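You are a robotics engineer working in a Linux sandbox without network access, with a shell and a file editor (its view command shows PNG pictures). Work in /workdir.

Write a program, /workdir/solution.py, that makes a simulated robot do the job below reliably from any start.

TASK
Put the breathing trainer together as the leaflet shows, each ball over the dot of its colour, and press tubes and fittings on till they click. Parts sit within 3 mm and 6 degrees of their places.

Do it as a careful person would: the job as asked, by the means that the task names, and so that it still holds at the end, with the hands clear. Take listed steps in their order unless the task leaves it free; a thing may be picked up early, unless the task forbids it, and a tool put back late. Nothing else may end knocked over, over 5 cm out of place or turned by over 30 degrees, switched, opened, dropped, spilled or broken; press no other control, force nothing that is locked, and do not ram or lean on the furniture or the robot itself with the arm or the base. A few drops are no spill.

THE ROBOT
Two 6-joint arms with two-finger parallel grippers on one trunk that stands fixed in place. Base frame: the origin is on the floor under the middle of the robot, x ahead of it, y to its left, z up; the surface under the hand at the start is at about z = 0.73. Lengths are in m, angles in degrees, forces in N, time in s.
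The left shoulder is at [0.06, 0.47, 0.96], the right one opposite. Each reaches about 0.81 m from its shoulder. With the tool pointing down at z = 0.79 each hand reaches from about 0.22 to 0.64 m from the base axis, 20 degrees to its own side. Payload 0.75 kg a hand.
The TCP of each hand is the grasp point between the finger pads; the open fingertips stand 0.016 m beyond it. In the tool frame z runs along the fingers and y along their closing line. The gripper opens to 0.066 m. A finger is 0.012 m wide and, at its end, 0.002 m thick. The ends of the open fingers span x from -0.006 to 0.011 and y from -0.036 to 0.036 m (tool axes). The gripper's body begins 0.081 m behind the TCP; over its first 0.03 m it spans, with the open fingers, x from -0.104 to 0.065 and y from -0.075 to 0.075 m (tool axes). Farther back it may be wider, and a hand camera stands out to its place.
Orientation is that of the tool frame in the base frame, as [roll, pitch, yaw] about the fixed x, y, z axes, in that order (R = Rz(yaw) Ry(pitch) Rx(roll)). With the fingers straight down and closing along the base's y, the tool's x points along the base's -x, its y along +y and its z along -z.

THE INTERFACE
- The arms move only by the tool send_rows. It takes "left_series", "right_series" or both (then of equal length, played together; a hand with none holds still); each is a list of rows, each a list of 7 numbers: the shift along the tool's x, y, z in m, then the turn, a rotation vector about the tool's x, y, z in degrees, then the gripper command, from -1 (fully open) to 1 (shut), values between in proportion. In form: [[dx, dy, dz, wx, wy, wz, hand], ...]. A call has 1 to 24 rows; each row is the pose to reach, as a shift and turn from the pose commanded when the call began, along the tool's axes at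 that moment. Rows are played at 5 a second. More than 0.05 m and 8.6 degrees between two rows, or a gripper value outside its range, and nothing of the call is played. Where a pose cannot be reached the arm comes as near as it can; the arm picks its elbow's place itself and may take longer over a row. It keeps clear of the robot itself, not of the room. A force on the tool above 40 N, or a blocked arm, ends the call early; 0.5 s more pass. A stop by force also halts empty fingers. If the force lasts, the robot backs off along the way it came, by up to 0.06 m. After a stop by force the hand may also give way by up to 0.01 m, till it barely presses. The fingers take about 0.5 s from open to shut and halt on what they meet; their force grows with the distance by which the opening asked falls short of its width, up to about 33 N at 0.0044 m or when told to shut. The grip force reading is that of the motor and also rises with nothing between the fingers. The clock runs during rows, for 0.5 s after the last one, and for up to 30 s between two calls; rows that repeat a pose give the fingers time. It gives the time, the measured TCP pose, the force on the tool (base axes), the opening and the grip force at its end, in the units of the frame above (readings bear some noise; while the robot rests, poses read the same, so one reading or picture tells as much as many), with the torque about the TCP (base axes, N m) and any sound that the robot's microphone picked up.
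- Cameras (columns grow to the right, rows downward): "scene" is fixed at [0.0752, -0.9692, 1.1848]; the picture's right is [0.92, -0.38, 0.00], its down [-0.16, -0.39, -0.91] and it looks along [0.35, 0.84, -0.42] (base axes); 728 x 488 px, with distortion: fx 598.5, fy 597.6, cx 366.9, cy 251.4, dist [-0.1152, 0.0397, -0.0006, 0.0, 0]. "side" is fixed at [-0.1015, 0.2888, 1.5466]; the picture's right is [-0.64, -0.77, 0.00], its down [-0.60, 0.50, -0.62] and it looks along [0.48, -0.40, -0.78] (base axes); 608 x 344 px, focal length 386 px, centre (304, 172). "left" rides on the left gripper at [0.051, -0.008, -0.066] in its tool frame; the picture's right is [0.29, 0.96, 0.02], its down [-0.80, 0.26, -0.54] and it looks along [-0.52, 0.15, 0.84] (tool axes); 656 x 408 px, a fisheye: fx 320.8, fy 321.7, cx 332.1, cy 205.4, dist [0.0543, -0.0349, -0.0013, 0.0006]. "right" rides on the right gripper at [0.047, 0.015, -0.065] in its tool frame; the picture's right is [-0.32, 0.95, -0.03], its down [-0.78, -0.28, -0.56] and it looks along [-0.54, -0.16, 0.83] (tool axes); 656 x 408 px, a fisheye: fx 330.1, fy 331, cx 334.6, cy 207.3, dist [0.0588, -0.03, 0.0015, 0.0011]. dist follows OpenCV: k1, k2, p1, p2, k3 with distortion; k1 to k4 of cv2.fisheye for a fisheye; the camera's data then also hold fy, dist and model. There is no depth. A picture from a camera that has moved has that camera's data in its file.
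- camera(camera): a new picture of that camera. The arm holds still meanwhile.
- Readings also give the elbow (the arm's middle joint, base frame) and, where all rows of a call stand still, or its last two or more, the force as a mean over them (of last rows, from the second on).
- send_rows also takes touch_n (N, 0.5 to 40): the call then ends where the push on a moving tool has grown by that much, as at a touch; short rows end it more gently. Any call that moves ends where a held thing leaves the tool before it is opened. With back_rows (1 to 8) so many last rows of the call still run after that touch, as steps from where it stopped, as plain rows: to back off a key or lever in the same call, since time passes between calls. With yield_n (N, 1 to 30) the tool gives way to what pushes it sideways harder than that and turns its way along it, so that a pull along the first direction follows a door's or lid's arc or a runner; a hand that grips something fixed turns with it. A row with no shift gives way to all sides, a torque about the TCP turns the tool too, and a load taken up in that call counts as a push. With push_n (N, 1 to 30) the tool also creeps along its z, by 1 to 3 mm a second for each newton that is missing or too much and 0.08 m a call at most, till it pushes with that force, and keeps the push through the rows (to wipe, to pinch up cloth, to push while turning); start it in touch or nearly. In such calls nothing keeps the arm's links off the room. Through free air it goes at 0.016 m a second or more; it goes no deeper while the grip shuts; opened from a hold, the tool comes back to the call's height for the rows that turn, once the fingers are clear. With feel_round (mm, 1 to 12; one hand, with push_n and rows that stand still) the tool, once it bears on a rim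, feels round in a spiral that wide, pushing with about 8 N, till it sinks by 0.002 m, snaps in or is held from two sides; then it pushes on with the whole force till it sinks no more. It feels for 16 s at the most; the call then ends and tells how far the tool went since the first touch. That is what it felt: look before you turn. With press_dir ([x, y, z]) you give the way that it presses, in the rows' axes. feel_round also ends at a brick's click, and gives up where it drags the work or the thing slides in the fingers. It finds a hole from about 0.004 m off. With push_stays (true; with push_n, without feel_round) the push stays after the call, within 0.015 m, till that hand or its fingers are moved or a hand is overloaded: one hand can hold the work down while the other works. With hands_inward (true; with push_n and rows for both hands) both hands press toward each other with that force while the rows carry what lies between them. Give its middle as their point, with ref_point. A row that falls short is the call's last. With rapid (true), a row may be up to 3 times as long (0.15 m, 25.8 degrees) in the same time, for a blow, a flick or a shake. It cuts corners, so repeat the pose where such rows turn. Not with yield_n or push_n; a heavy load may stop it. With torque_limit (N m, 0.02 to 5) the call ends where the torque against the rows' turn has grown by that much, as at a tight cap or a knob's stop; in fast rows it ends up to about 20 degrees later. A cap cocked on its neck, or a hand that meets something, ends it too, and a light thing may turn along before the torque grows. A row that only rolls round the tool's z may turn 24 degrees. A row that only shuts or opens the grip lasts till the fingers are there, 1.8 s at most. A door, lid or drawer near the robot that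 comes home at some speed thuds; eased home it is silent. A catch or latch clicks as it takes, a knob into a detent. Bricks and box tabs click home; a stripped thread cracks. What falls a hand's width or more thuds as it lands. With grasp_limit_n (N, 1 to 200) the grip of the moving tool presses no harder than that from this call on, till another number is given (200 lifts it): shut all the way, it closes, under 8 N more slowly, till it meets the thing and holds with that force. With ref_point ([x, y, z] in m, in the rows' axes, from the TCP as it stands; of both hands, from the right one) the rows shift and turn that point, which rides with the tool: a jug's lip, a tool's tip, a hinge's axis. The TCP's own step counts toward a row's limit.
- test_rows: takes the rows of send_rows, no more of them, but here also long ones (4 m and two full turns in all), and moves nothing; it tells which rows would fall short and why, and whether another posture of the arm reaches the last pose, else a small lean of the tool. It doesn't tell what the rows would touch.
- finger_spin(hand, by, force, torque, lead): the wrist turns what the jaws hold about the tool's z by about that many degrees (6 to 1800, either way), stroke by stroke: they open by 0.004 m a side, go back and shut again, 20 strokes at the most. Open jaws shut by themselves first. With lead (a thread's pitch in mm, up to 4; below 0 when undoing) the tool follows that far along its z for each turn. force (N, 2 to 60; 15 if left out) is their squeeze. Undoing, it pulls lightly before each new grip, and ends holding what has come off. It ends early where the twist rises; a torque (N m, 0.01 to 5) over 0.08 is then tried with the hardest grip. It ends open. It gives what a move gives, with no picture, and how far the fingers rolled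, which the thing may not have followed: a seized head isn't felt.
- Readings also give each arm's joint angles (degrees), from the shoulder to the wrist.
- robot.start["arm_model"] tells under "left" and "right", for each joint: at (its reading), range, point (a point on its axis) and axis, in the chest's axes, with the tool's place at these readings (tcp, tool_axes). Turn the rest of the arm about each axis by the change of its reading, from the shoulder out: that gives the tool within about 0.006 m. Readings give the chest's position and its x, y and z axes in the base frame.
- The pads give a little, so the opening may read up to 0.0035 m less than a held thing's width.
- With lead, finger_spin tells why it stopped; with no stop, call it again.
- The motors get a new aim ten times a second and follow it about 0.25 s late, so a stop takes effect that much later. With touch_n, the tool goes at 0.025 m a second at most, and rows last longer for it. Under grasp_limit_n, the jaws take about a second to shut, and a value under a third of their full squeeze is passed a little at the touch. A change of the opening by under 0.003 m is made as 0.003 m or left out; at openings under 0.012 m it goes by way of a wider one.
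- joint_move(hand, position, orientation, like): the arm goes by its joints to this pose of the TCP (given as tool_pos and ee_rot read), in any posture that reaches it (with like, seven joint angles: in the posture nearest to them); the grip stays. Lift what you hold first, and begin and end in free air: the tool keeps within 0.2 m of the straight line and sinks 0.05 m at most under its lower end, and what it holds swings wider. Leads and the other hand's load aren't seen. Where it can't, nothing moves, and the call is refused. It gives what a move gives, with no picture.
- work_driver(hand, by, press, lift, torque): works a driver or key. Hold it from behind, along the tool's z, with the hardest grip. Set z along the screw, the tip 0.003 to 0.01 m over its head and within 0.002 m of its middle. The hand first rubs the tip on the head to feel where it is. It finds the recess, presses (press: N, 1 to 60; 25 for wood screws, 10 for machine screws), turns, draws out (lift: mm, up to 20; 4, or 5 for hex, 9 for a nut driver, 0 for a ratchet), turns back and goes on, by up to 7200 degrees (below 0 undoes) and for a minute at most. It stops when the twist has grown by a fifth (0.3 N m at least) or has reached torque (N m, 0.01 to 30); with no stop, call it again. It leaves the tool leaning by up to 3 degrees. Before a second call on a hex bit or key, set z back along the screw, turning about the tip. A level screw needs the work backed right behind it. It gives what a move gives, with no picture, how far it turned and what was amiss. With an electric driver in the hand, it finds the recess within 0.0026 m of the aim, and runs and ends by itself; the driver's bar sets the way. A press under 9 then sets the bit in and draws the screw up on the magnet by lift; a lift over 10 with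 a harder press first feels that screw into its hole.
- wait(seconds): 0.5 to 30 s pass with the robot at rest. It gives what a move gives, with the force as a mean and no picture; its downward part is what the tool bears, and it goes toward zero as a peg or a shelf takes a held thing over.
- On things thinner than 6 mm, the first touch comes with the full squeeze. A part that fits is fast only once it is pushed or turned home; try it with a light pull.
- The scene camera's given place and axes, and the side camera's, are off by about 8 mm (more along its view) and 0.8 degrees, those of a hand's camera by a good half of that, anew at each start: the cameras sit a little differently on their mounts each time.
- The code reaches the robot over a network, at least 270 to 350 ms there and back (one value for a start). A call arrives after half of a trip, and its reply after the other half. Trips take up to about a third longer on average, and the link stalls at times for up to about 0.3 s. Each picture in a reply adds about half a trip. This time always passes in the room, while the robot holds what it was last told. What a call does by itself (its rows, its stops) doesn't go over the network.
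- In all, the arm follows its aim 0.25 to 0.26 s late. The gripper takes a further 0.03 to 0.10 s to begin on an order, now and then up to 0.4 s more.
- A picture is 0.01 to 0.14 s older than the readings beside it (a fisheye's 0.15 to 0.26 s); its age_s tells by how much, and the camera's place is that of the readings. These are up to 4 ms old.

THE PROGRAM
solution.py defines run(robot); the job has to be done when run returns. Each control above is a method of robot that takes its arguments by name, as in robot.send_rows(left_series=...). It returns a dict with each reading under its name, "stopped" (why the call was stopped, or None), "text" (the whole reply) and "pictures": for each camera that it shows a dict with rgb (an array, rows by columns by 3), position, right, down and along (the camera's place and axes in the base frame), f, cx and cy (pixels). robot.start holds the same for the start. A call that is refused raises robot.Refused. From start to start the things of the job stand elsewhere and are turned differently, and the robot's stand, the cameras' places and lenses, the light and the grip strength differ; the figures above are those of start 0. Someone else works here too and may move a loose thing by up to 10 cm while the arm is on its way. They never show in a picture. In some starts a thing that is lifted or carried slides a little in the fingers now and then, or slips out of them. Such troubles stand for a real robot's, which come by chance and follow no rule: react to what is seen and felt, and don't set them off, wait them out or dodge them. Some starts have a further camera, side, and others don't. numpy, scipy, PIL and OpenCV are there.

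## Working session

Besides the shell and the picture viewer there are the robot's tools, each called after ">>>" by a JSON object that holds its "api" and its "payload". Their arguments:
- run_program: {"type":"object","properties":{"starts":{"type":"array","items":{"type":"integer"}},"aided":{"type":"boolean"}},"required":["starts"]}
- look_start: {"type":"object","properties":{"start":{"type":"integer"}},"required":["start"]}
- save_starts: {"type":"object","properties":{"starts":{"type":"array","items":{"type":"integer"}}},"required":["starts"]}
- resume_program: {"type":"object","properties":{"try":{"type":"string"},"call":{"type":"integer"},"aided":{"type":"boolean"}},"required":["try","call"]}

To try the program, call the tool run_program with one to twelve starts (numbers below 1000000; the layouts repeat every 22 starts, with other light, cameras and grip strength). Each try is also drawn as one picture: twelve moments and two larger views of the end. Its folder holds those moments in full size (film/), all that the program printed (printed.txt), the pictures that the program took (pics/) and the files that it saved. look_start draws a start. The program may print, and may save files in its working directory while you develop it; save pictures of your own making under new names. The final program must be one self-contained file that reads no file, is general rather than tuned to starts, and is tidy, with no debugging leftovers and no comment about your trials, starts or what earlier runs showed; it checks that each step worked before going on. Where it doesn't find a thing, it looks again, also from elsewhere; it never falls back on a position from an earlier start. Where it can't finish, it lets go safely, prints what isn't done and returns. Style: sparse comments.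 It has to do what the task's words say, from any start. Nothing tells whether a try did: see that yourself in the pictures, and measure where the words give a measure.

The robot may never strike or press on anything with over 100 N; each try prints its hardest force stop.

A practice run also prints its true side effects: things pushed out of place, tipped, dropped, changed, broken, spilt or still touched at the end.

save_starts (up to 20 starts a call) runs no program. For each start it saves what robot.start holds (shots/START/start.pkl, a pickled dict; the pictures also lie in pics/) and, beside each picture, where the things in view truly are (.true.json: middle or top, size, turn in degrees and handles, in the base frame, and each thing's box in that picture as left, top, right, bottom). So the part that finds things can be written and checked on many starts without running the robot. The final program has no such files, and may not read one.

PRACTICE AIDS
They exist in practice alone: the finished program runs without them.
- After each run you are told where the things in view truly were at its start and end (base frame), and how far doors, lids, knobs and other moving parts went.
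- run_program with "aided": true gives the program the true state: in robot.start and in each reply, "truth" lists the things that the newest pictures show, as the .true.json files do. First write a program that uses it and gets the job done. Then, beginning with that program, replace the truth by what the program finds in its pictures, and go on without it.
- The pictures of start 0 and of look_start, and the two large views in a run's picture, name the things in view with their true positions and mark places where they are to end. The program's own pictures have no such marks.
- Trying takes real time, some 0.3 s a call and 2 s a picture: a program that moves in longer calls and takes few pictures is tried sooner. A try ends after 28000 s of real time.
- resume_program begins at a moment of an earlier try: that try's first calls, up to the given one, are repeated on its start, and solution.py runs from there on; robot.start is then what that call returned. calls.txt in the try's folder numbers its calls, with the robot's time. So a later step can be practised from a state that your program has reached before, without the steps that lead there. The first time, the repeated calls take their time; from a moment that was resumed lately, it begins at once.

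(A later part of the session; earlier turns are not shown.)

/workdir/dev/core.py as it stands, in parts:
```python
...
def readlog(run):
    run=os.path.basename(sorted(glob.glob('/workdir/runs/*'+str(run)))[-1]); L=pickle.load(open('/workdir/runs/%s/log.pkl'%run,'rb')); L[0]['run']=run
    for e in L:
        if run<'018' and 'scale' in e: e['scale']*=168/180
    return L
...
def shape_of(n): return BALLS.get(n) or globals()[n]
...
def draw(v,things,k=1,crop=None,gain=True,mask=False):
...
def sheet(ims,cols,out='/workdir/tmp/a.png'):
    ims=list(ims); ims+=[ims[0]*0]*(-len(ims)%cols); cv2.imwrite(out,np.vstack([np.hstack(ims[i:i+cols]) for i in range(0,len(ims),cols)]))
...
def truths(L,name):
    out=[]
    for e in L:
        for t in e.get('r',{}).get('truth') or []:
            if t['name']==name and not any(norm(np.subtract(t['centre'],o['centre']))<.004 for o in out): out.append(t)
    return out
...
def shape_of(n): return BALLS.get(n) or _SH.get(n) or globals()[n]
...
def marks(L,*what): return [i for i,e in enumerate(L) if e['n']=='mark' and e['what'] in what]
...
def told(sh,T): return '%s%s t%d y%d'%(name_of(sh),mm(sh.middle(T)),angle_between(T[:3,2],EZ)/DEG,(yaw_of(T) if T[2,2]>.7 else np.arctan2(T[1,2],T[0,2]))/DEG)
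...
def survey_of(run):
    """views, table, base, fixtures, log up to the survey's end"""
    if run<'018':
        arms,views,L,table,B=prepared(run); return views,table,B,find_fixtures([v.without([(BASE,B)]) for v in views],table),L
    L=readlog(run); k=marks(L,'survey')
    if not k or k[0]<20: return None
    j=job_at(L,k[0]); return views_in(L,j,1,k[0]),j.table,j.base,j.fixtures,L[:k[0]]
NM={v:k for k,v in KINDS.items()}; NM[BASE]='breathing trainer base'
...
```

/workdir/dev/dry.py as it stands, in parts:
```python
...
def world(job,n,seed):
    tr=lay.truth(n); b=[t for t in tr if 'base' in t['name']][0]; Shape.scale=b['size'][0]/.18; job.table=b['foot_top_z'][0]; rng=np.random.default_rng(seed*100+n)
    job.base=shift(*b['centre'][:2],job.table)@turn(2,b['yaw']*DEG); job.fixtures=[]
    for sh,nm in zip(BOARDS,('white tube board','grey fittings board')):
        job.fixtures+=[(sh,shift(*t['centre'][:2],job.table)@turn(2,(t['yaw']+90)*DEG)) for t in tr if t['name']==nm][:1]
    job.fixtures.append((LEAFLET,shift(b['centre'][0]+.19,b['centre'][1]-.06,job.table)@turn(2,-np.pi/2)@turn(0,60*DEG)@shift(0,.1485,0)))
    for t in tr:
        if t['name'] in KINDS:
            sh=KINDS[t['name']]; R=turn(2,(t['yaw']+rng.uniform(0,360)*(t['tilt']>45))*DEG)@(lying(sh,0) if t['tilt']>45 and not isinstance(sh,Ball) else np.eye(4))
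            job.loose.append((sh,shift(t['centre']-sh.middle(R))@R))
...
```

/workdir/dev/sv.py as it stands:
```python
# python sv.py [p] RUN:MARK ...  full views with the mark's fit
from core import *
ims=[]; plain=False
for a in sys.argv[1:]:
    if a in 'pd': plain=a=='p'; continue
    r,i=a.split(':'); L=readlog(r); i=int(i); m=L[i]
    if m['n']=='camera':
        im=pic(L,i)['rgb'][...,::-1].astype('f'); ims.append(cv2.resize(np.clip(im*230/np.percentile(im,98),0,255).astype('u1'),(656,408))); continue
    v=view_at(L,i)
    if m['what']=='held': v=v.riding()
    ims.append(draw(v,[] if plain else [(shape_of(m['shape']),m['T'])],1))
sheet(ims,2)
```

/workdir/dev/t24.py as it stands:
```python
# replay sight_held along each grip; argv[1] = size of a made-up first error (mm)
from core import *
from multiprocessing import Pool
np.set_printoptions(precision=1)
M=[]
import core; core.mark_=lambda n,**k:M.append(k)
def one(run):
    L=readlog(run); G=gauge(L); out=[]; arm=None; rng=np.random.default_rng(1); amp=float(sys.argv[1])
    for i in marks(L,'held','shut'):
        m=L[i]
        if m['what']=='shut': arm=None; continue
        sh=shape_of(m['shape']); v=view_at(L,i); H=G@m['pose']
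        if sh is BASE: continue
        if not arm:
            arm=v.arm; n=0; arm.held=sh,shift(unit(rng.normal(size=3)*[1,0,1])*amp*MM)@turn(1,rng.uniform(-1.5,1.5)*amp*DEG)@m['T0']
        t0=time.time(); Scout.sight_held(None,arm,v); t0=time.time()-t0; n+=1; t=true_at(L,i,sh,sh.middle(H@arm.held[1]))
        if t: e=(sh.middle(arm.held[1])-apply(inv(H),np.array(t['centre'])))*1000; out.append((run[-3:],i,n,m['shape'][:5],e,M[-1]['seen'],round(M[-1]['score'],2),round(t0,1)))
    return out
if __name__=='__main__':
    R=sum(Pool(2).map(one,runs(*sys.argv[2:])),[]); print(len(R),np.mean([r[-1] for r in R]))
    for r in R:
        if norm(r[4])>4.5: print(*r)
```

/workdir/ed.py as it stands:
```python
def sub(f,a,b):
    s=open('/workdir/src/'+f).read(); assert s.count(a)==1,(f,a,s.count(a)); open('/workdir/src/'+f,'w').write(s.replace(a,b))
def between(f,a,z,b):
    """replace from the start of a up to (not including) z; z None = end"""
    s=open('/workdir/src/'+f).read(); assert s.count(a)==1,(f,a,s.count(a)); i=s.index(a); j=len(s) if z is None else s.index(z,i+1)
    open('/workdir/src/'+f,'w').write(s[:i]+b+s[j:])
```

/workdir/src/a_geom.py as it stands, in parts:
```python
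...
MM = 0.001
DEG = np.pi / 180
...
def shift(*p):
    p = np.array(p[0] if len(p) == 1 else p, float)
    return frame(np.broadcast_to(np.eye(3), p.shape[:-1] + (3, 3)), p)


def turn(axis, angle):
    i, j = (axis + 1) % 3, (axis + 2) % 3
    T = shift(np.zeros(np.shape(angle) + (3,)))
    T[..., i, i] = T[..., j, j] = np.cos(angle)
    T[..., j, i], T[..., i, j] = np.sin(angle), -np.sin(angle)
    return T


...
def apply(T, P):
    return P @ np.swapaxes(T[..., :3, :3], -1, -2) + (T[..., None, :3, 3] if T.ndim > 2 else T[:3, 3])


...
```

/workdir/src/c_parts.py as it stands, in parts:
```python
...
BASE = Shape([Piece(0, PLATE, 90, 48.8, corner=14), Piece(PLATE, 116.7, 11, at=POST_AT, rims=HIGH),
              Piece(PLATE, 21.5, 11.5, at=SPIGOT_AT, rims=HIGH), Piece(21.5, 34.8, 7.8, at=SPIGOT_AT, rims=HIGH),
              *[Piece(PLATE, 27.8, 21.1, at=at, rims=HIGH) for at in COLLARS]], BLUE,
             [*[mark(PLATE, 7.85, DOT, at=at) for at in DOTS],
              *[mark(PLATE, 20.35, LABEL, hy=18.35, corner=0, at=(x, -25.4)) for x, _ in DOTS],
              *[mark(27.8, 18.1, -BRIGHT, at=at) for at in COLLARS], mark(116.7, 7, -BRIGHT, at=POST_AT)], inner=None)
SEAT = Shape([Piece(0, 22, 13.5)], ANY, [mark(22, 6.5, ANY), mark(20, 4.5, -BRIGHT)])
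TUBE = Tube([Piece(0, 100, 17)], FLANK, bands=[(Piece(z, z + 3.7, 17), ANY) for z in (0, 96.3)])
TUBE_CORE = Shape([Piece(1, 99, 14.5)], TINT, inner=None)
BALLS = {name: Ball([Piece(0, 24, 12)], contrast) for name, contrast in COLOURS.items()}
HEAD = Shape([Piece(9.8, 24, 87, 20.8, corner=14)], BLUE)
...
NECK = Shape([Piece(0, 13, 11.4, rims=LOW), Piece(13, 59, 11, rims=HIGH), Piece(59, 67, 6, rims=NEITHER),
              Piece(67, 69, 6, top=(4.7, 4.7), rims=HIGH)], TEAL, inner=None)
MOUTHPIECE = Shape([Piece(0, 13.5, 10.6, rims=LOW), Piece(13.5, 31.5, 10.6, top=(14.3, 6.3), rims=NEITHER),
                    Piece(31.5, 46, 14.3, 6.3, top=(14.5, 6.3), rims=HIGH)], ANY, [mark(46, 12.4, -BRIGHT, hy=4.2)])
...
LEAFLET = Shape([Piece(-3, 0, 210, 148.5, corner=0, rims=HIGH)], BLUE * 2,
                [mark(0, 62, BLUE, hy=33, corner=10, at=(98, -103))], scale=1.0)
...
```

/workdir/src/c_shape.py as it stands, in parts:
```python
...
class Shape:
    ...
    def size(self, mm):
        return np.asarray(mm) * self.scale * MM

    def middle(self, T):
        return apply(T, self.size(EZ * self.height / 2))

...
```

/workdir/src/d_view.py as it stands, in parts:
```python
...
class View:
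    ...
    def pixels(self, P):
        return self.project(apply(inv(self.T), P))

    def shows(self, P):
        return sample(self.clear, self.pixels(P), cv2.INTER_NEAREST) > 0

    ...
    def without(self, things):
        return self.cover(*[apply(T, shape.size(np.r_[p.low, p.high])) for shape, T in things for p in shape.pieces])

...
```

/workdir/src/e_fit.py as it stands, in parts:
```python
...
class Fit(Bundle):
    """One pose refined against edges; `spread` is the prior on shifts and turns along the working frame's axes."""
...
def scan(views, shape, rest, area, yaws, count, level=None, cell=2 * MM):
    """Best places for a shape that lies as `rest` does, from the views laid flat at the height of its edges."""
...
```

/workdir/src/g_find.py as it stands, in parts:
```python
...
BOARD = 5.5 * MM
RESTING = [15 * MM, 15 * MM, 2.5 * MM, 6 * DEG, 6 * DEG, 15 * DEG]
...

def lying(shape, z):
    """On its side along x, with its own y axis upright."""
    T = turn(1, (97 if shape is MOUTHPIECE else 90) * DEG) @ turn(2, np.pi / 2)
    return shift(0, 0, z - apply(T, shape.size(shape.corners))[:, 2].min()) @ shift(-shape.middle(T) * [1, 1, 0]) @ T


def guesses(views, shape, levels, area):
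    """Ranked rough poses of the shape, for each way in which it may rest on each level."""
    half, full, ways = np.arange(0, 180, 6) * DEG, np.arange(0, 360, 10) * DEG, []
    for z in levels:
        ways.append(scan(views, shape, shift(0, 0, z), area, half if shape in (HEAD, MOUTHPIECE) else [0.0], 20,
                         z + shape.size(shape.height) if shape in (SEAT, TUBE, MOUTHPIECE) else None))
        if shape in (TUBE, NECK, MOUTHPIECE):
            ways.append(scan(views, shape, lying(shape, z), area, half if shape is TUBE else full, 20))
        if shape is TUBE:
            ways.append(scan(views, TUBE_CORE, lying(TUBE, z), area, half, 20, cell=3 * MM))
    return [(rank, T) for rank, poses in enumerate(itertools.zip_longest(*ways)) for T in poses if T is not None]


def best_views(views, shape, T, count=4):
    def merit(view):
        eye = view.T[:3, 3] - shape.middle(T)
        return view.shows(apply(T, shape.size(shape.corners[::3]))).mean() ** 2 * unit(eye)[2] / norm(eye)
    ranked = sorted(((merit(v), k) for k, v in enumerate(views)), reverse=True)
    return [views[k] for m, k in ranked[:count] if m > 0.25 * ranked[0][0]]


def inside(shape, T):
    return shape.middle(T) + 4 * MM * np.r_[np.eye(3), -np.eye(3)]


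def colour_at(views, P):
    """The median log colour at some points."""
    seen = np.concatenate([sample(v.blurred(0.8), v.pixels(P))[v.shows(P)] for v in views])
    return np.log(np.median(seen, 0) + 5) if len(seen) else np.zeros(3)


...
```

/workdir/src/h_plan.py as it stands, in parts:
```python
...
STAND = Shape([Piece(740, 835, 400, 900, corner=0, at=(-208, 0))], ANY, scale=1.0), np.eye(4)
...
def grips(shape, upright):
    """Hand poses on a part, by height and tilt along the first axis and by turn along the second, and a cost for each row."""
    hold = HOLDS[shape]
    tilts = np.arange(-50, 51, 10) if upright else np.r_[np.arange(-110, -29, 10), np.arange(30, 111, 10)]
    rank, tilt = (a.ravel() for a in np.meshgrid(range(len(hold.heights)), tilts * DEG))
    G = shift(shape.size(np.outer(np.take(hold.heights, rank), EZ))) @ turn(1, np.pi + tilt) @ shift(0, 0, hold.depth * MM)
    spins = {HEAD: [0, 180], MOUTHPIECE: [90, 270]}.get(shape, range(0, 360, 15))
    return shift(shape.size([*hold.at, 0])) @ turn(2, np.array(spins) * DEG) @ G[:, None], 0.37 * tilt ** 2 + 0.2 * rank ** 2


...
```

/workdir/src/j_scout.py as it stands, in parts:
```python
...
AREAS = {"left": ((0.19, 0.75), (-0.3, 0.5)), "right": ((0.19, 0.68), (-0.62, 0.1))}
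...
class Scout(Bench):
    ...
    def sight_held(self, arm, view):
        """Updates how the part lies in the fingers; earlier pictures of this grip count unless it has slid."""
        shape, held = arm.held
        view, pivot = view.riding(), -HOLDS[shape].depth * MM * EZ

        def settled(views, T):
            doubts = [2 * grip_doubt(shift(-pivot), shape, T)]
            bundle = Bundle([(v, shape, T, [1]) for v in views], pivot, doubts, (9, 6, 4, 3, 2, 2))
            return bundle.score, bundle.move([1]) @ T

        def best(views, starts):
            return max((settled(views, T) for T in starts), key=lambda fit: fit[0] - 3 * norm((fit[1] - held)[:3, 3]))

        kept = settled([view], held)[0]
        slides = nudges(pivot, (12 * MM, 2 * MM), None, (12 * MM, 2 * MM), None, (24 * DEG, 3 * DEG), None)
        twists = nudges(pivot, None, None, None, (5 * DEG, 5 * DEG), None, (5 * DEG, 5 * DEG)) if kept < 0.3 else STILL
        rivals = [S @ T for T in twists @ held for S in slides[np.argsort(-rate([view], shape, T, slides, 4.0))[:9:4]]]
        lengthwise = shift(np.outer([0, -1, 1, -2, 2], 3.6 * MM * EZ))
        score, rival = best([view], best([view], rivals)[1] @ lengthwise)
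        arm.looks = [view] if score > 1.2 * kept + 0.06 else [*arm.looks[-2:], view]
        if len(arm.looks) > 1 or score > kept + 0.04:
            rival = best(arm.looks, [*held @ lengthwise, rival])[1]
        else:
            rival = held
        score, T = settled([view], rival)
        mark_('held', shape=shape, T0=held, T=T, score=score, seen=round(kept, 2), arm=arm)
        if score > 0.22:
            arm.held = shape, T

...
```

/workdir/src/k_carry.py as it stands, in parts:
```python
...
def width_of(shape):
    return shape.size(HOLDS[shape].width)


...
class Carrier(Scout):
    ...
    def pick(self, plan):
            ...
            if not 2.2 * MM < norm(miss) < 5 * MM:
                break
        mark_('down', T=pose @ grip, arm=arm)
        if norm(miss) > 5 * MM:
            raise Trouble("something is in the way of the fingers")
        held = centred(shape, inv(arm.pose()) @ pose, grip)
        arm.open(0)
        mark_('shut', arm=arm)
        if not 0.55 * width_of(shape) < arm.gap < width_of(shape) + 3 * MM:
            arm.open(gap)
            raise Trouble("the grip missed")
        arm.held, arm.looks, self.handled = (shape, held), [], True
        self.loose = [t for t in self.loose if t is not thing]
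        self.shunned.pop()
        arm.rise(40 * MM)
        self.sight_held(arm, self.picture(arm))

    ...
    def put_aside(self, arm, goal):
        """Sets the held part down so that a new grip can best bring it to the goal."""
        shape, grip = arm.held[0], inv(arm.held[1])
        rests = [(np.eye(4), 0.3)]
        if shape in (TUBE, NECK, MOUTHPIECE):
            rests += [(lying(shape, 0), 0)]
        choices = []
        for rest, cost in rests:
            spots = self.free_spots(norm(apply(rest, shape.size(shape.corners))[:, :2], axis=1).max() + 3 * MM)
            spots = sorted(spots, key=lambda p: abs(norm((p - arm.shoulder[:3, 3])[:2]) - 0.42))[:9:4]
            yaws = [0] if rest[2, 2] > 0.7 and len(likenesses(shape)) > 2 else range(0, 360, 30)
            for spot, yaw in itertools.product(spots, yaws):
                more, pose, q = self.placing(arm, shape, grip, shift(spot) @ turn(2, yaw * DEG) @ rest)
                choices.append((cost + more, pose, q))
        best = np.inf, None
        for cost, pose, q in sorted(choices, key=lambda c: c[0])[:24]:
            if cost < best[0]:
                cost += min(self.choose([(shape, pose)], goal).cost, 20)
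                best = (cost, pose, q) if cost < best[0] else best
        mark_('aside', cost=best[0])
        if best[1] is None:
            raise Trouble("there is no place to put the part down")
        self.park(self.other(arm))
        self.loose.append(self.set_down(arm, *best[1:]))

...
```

```bash
cd /workdir; python - <<'E'
from ed import *
between('g_find.py','def lying(','def best_views','''def lying(shape, z):
    """The ways in which a part rests on its side along x."""
    tilts = {TUBE: [(90, 0)], NECK: [(90, 0)], SEAT: [(90, 0)], MOUTHPIECE: [(97, 90), (85, 0)]}.get(shape, [])
    rests = [turn(1, tilt * DEG) @ turn(2, roll * DEG) for tilt, roll in tilts]
    return [shift(*-shape.middle(T)[:2], z - apply(T, shape.size(shape.corners))[:, 2].min()) @ T for T in rests]


def guesses(views, shape, levels, area):
    """Ranked rough poses of the shape, for each way in which it may rest on each level."""
    half, full, ways = np.arange(0, 180, 6) * DEG, np.arange(0, 360, 10) * DEG, []
    for z in levels:
        ways.append(scan(views, shape, shift(0, 0, z), area, half if shape in (HEAD, MOUTHPIECE) else [0.0], 20,
                         z + shape.size(shape.height) if shape in (SEAT, TUBE, MOUTHPIECE) else None))
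        for rest in lying(shape, z):
            ways.append(scan(views, shape, rest, area, half if shape is TUBE else full, 20))
            if shape is TUBE:
                ways.append(scan(views, TUBE_CORE, rest, area, half, 20, cell=3 * MM))
    return [(rank, T) for rank, poses in enumerate(itertools.zip_longest(*ways)) for T in poses if T is not None]


''')
sub('g_find.py','SEAT: [(90, 0)], ','')
sub('k_carry.py','''        rests = [(np.eye(4), 0.3)]
        if shape in (TUBE, NECK, MOUTHPIECE):
            rests += [(lying(shape, 0), 0)]
''','''        rests = [(np.eye(4), 0.3), *[(rest, 0) for rest in lying(shape, 0)[:1]]]
''')
sub('h_plan.py','MOUTHPIECE: [90, 270]','MOUTHPIECE: [0, 90, 180, 270]')
sub('k_carry.py','if not 0.55 * width_of(shape) < arm.gap','if not (0.3 if shape is MOUTHPIECE else 0.55) * width_of(shape) < arm.gap')
sub('j_scout.py','''        rivals = [S @ T for T in twists @ held for''','''        rolls = turn(2, np.array([-45, 45, 90] if shape is MOUTHPIECE else []) * DEG)
        rivals = [S @ T for T in [*twists @ held, *held @ rolls] for''')
E
cd dev; sed -i 's/(lying(sh,0) if/(lying(sh,0)[-(t["tilt"]<87)] if/' dry.py; grep -n lying *.py | cut -c1-80; export OMP_NUM_THREADS=1; python t24.py 0 019; python t24.py 8 019; cat t12.py
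```

```text
dry.py:39:            sh=KINDS[t['name']]; R=turn(2,(t['yaw']+rng.uniform(0,360)
mf.py:9:            T=turn(2,t['yaw']*DEG)@(lying(shape,0) if t['tilt']>45 and '
t16.py:14:        G=scan(V,sh,lying(TUBE,table+z*BOARD),area,half,30,cell=cell*M
445 0.23258426966292137
233 575 2 HEAD [-3.3 -1.2  3.4] 0.63 0.64 0.2
233 586 3 HEAD [-3.8 -1.4  4.1] 0.73 0.72 0.2
445 0.3539325842696629
226 400 1 TUBE [7.6 0.4 6.2] 0.4 0.4 0.2
226 409 2 TUBE [8.7 0.4 7.4] 0.39 0.39 0.3
227 329 6 TUBE [-6.8  0.3 -1.1] 0.23 0.38 0.9
227 348 7 TUBE [-6.6  0.5 -0.4] 0.35 0.36 0.3
227 454 12 TUBE [-3.9 -2.   7.1] 0.31 0.33 0.4
227 477 13 TUBE [-3.7 -1.7  7.5] 0.31 0.31 0.4
227 502 14 TUBE [-2.4 -1.6  8.7] 0.24 0.3 1.0
227 769 1 TUBE [ 0.7 -4.5  4. ] 0.2 0.37 0.9
227 773 2 TUBE [-0.  -5.5  4.9] 0.33 0.33 0.3
227 779 3 TUBE [-0.8 -4.8  5.3] 0.35 0.35 0.4
227 937 1 TUBE [-1.8 -2.   5.3] 0.27 0.35 0.9
228 709 1 NECK [ 2.5  1.5 -3.5] 0.4 0.52 0.2
229 345 1 TUBE [ 1.1 -0.  11.4] 0.22 0.22 0.9
229 350 2 TUBE [ 2.9 -1.2  7. ] 0.2 0.27 1.0
229 356 3 TUBE [ 1.9 -0.9  5.9] 0.24 0.25 1.1
229 539 1 HEAD [-3.9  1.2  2.1] 0.65 0.65 0.1
233 575 2 HEAD [-3.  -1.2  3.3] 0.64 0.65 0.2
233 586 3 HEAD [-3.8 -1.4  4.1] 0.72 0.73 0.2
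235 326 2 TUBE [-2.   0.3 -6.4] 0.34 0.38 0.3
235 332 3 TUBE [-1.4 -0.5 -5.2] 0.39 0.4 0.4
236 263 1 TUBE [-2.6  0.2 -3.8] 0.26 0.41 0.9
from core import *
from multiprocessing import Pool
cv2.setNumThreads(1)
def one(run):
    s=survey_of(run)
    if not s: return run
    views,table,B,X,L=s; t0=time.time()
    vs=[v.without([t for t in X if t[0] is LEAFLET]+[STAND,(BASE,B)]) for v in views]; F=[]
    for side in ('right','left'): F+=find_parts([v for v in vs if v.arm.side==side],STOCK[side],table,AREAS[side],[(BASE,B)]+F)
    out=run[-3:]+' n%d'%len(F)
    for nm,sh in KINDS.items():
        tr=truths(L,nm); out+=' |'
        for T in [T for s,T in F if s is sh]:
            near=best_views([v for v in vs if (v.arm.side=='right')==(sh in STOCK['right'])],sh,T); f=refine(near,sh,T)
            out+=' %d'%(100*(tube_score(near,T) if sh is TUBE else f.score))
            if not tr: continue
            t=min(tr,key=lambda t:norm(sh.middle(T)-t['centre'])); e=norm(sh.middle(T)-t['centre'])*1e3
            tilt=angle_between(T[:3,2],EZ)/DEG; dt=abs(tilt-t['tilt']) if sh is not TUBE else abs(abs(tilt-90)-abs(t['tilt']-90))
            out+=('E%d'%e if e>11 else '')+('T%d/%d'%(tilt,t['tilt']) if (dt>5 or 10<t['tilt']<40) and not isinstance(sh,Ball) else '')
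            if sh is HEAD: out+=' %s %.1f/%.1f'%(np.cos(t['yaw']*DEG-np.arctan2(T[1,0],T[0,0]))>0,legibility(near,T),legibility(near,T@turn(2,np.pi)))
    return out+' t%.0f'%(time.time()-t0)
for r in Pool(2).map(one,[r for r in surveys() if len(sys.argv)<2 or any(a in r for a in sys.argv[1:])]): print(r)
```

```bash
cd /workdir/dev; export OMP_NUM_THREADS=1; time python t12.py
```

```text
110 n13 | 76 68 58 | 68 56 55 | 68 | 77 | 65 | 75 True 2.3/0.4 | 48 | 69 | 71 t17
111 n13 | 62 62 61 | 57 53 52 | 72 | 77 | 68 | 73 True 2.2/0.5 | 50 | 79 | 74 t17
112 n13 | 76T14/15 71 63 | 62 59 51 | 72 | 81 | 66 | 59 True 1.3/0.2 | 51 | 73 | 73 t15
113 n13 | 70 62 61 | 72 48 43 | 79 | 73 | 65 | 82 True 2.2/0.2 | 47 | 74 | 75 t16
114 n13 | 71 64 61 | 57 56 56 | 70 | 80 | 78 | 64 True 1.9/0.2 | 47 | 67 | 69 t17
115 n13 | 71T15/16 60T15/15 55 | 66 61 53 | 64 | 69 | 63 | 72 True 2.7/0.4 | 47 | 68 | 73 t17
116 n13 | 70 66 62 | 76 69 48 | 70 | 77 | 62 | 70 True 2.5/0.3 | 49 | 75 | 68 t16
117 n13 | 66 66 65 | 55 49 50 | 73 | 70 | 81 | 84 True 2.6/0.5 | 57 | 74 | 79 t18
118 n13 | 65 59 58 | 56 51 43 | 65 | 78 | 59 | 79 True 2.5/0.3 | 49 | 74 | 69 t25
119 n13 | 68T15/17 62 58 | 59 58 54 | 68 | 68 | 73 | 67 True 2.3/0.3 | 49 | 62 | 67 t15
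120 n13 | 60 57 56 | 57 57 56 | 65 | 67 | 78 | 77 True 2.6/0.2 | 47 | 62 | 78 t15
220 n13 | 79T12/0 73 66 | 79 64 58 | 72 | 79 | 67 | 73 True 2.6/0.4 | 51 | 71 | 75 t16
221 n13 | 62 61 60 | 66 58 54 | 71 | 81 | 68 | 67 True 2.5/0.3 | 45 | 76 | 73 t16
222 n13 | 74T13/15 71 58 | 67 64 53 | 70 | 76 | 64 | 74 True 2.6/0.3 | 45T5/0 | 72 | 71 t16
223 n13 | 62 60 56 | 67 52 53 | 71 | 77 | 67 | 80 True 2.5/0.4 | 49 | 79 | 74 t17
224 n13 | 70 62 60 | 62 59 58 | 70 | 81 | 73 | 76 True 2.0/0.2 | 50 | 57 | 80 t25
225 n13 | 72T15/16 71T15/15 57 | 67 63 51 | 69 | 74 | 58 | 75 True 1.3/0.2 | 52 | 67 | 70 t15
226 n13 | 68 66 63 | 72 65 53 | 73 | 78 | 64 | 74 True 1.3/0.2 | 48 | 73 | 70 t16
227 n13 | 64 58 54 | 47 46 46 | 74 | 70 | 77 | 75 True 2.7/0.4 | 52 | 75 | 73 t15
228 n13 | 70 64 60 | 57 55 50 | 69 | 82 | 59 | 75 True 2.0/0.3 | 50 | 71 | 64T93/87 t16
229 n13 | 67T14/17 64 61 | 56 58 56 | 71 | 76 | 77 | 73 True 1.5/0.3 | 43 | 73 | 68 t22
230 n13 | 62 60 58 | 60 54 51 | 70 | 75 | 78 | 73 True 2.5/0.3 | 41 | 54 | 77 t23
019_start231
232 n12 | 62T14/0 64 59 | 68 47 44 | | 77 | 61 | 72 True 2.8/0.4 | 51 | 70 | 47E358T73/108 t18
233 n13 | 69 60 57 | 55 53 52 | 71 | 70 | 78 | 60 True 2.5/0.2 | 44T11/15 | 63 | 80 t15
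234 n13 | 60 56 53 | 61 54 52 | 60 | 73 | 51 | 72 True 2.8/0.4 | 44E285T7/0 | 61 | 53E583 t14
235 n13 | 71 65 63 | 62 59 54 | 75 | 75 | 79 | 52 True 2.7/0.4 | 43 | 61 | 64 t24
236 n13 | 71 68T21/22 61 | 68 52 52 | 71 | 78 | 52 | 62 True 2.6/0.4 | 44 | 70 | 65 t26
237 n13 | 74 73 59 | 67 55 49 | 74 | 76 | 79 | 72 True 2.6/0.3 | 46 | 66 | 53 t14
real	5m3.464s
user	9m4.042s
sys	0m1.590s
```

```bash
cd /workdir/dev; export OMP_NUM_THREADS=1; cat > tv.py <<'E'
# python tv.py RUN:NAME ...  crops of the survey views round a part's true place
from core import *
ims=[]
for a in sys.argv[1:]:
    r,nm=a.split(':'); views,table,B,X,L=survey_of(readlog(r)[0]['run']); sh=shape_of(nm); tr=truths(L,NM[sh]); print([t['centre'] for t in tr]); row=[]
    for v in views:
        p=np.array(tr[0]['centre']); uv=v.pixels(p)
        if v.shows(p[None])[0]:
            w=v.without([t for t in X if t[0] is LEAFLET]+[STAND,(BASE,B)]); im=cv2.getRectSubPix(draw(w,[],2,mask=True),(180,180),tuple(map(float,uv*2)))
            row.append(cv2.putText(im,'%s%d'%(v.arm.side[0],v.i),(2,14),0,.5,(0,0,255),2))
    ims+=(row+[row[0]*0]*8)[:8]
sheet(ims,8)
E
python tv.py 232:red 232:MOUTHPIECE 234:FILTER 234:MOUTHPIECE 237:MOUTHPIECE 230:FILTER; cp ../tmp/a.png ../tmp/b.png; python - <<'E'
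from core import *
L=readlog(231); print([i for i,e in enumerate(L) if e['n']=='camera'])
E
python sv.py 231:2 231:5 231:11 231:14 231:17 231:32 2>&1 | tail -1
```

```text
[[0.241, -0.055, 0.741]]
[[0.217, -0.411, 0.736]]
[[0.339, -0.352, 0.747]]
[[0.283, -0.144, 0.731]]
[[0.337, -0.266, 0.747]]
[[0.311, -0.3, 0.758]]
[2, 6, 9, 12, 15, 18, 21, 24, 27, 30, 33, 36, 39, 42, 45, 48, 51, 54, 57, 60, 63, 66, 69, 72]
KeyError: 'side'
```

View /workdir/tmp/b.png

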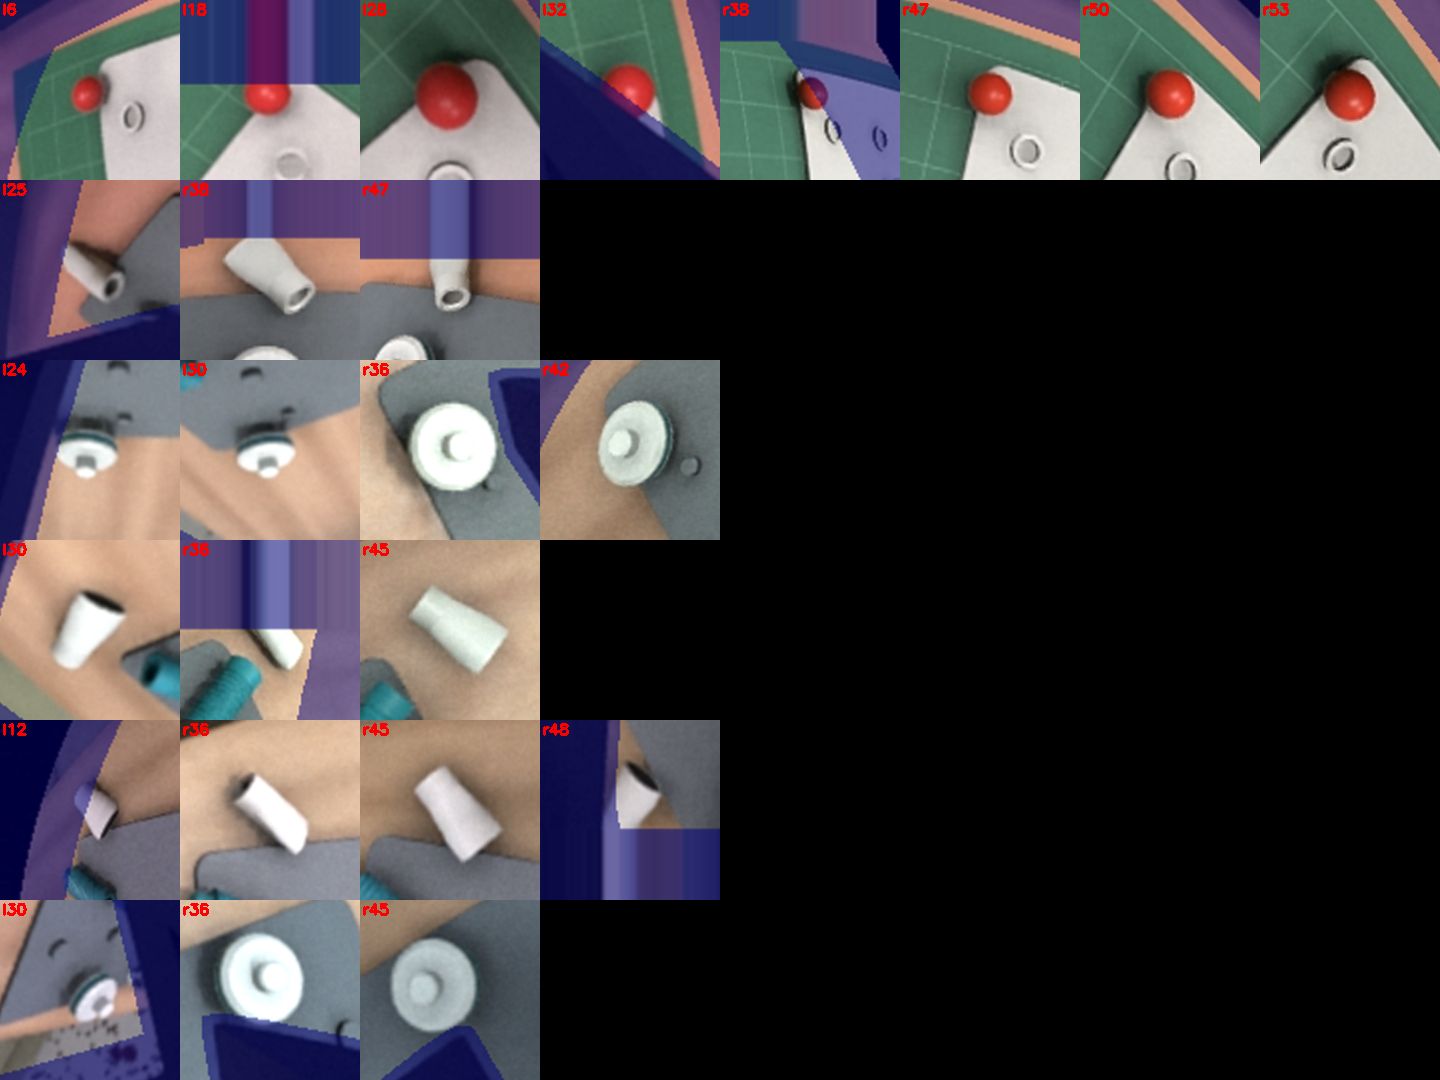

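```bash
cd /workdir/dev; export OMP_NUM_THREADS=1; python - <<'E'
from core import *
views,table,B,X,L=survey_of('019_start232'); vs=[v.without([t for t in X if t[0] is LEAFLET]+[STAND,(BASE,B)]) for v in views if v.arm.side=='left']
sh=BALLS['red']
for r,T in guesses(vs,sh,[table,table+BOARD],AREAS['left'])[:4]:
    near=best_views(vs,sh,T); f=Fit(near,sh,T,RESTING,(7,5,3,2,2)); print(told(sh,T),[v.i for v in near],f.score,told(sh,f.T),colour_at(near,inside(sh,f.T)),f.tally.ravel())
L=readlog(232)
for i in marks(L,'stock')[:6]: print(i,[told(shape_of(s),T) for s,T in L[i]['loose'] if T[1,3]<0])
E
python sv.py 231:2 231:12 231:15 231:18
```

```text
red(242,-56,739) t0 y0 [28, 77, 6, 65] 0.7296227816202789 red(243,-55,743) t0 y0 [5.01 3.92 3.93] [25.79 32.   26.31 32.   24.09 32.   24.5  32.  ]
red(244,-56,744) t0 y0 [28, 77, 6, 65] 0.7311654596759452 red(243,-55,743) t0 y0 [5.01 3.92 3.93] [25.78 32.   26.36 32.   24.59 32.   24.17 32.  ]
red(472,110,739) t0 y0 [74, 15, 90, 87] 0.5190104210711153 red(471,111,741) t0 y0 [5.32 5.11 3.79] [19.62 32.   18.59 32.   19.42 32.   14.   32.  ]
red(472,112,744) t0 y0 [74, 15, 90, 87] 0.5239475831703041 red(472,111,743) t0 y0 [5.33 5.12 3.78] [18.95 32.   18.79 32.   18.32 32.   16.24 32.  ]
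60 ['HEAD(414,-437,741) t1 y107', 'NECK(337,-449,742) t90 y-108', 'FILTER(280,-426,749) t2 y1', 'MOUTHPIECE(228,-53,738) t99 y177']
61 ['HEAD(414,-437,741) t1 y107', 'NECK(337,-449,742) t90 y-108', 'FILTER(280,-426,749) t2 y1', 'MOUTHPIECE(228,-53,738) t99 y177', 'SEAT(367,-20,741) t0 y1']
78 ['HEAD(414,-437,741) t1 y107', 'NECK(337,-449,742) t90 y-108', 'FILTER(280,-426,749) t2 y1', 'MOUTHPIECE(228,-53,738) t99 y177', 'SEAT(367,-20,741) t0 y1']
94 ['HEAD(414,-437,741) t1 y107', 'NECK(337,-449,742) t90 y-108', 'FILTER(280,-426,749) t2 y1', 'MOUTHPIECE(228,-53,738) t99 y177', 'SEAT(367,-20,741) t0 y1']
486 ['HEAD(414,-437,741) t1 y107', 'NECK(337,-449,742) t90 y-108', 'FILTER(280,-426,749) t2 y1', 'MOUTHPIECE(228,-53,738) t99 y177']
500 ['HEAD(414,-437,741) t1 y107', 'NECK(337,-449,742) t90 y-108', 'FILTER(280,-426,749) t2 y1', 'MOUTHPIECE(228,-53,738) t99 y177']
```

View /workdir/tmp/a.png

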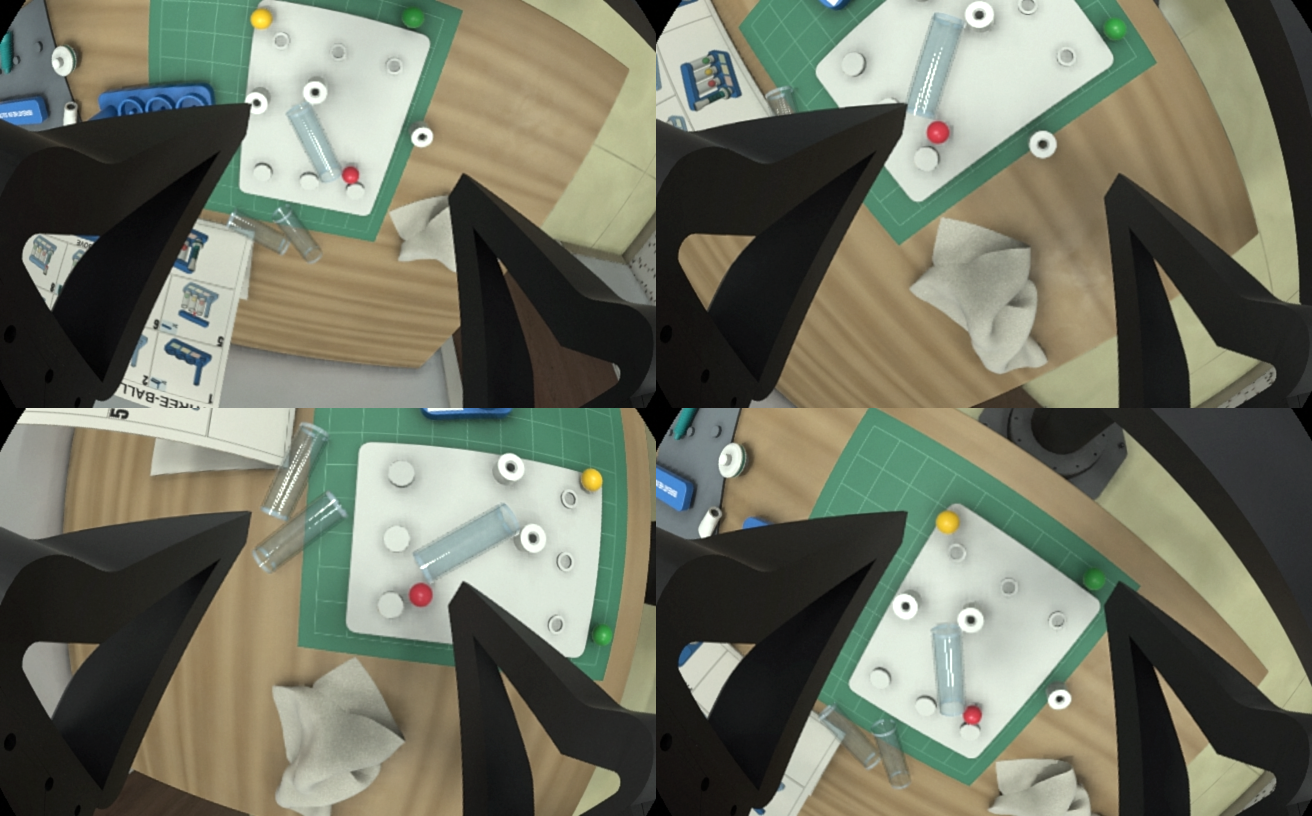

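```bash
cd /workdir; cat src/order.txt; wc -l src/*.py; cat ed.py mk.sh
```

```text
a_geom.py b_kin.py c_arm.py c_shape.py c_parts.py d_view.py e_fit.py f_calib.py g_find.py h_plan.py i_bench.py j_scout.py k_carry.py l_job.py
   84 src/a_geom.py
   57 src/b_kin.py
  215 src/c_arm.py
   44 src/c_parts.py
  182 src/c_shape.py
   89 src/d_view.py
  146 src/e_fit.py
  110 src/f_calib.py
  166 src/g_find.py
  138 src/h_plan.py
   83 src/i_bench.py
  226 src/j_scout.py
  223 src/k_carry.py
  211 src/l_job.py
 1974 total
def sub(f,a,b):
    s=open('/workdir/src/'+f).read(); assert s.count(a)==1,(f,a,s.count(a)); open('/workdir/src/'+f,'w').write(s.replace(a,b))
def between(f,a,z,b):
    """replace from the start of a up to (not including) z; z None = end"""
    s=open('/workdir/src/'+f).read(); assert s.count(a)==1,(f,a,s.count(a)); i=s.index(a); j=len(s) if z is None else s.index(z,i+1)
    open('/workdir/src/'+f,'w').write(s[:i]+b+s[j:])
#!/bin/bash
cd /workdir; (cd src; cat $(cat order.txt)) > solution.py; for f in "$@"; do cat dev/$f.py >> solution.py; done; python -c "import ast;ast.parse(open('/workdir/solution.py').read())"
```

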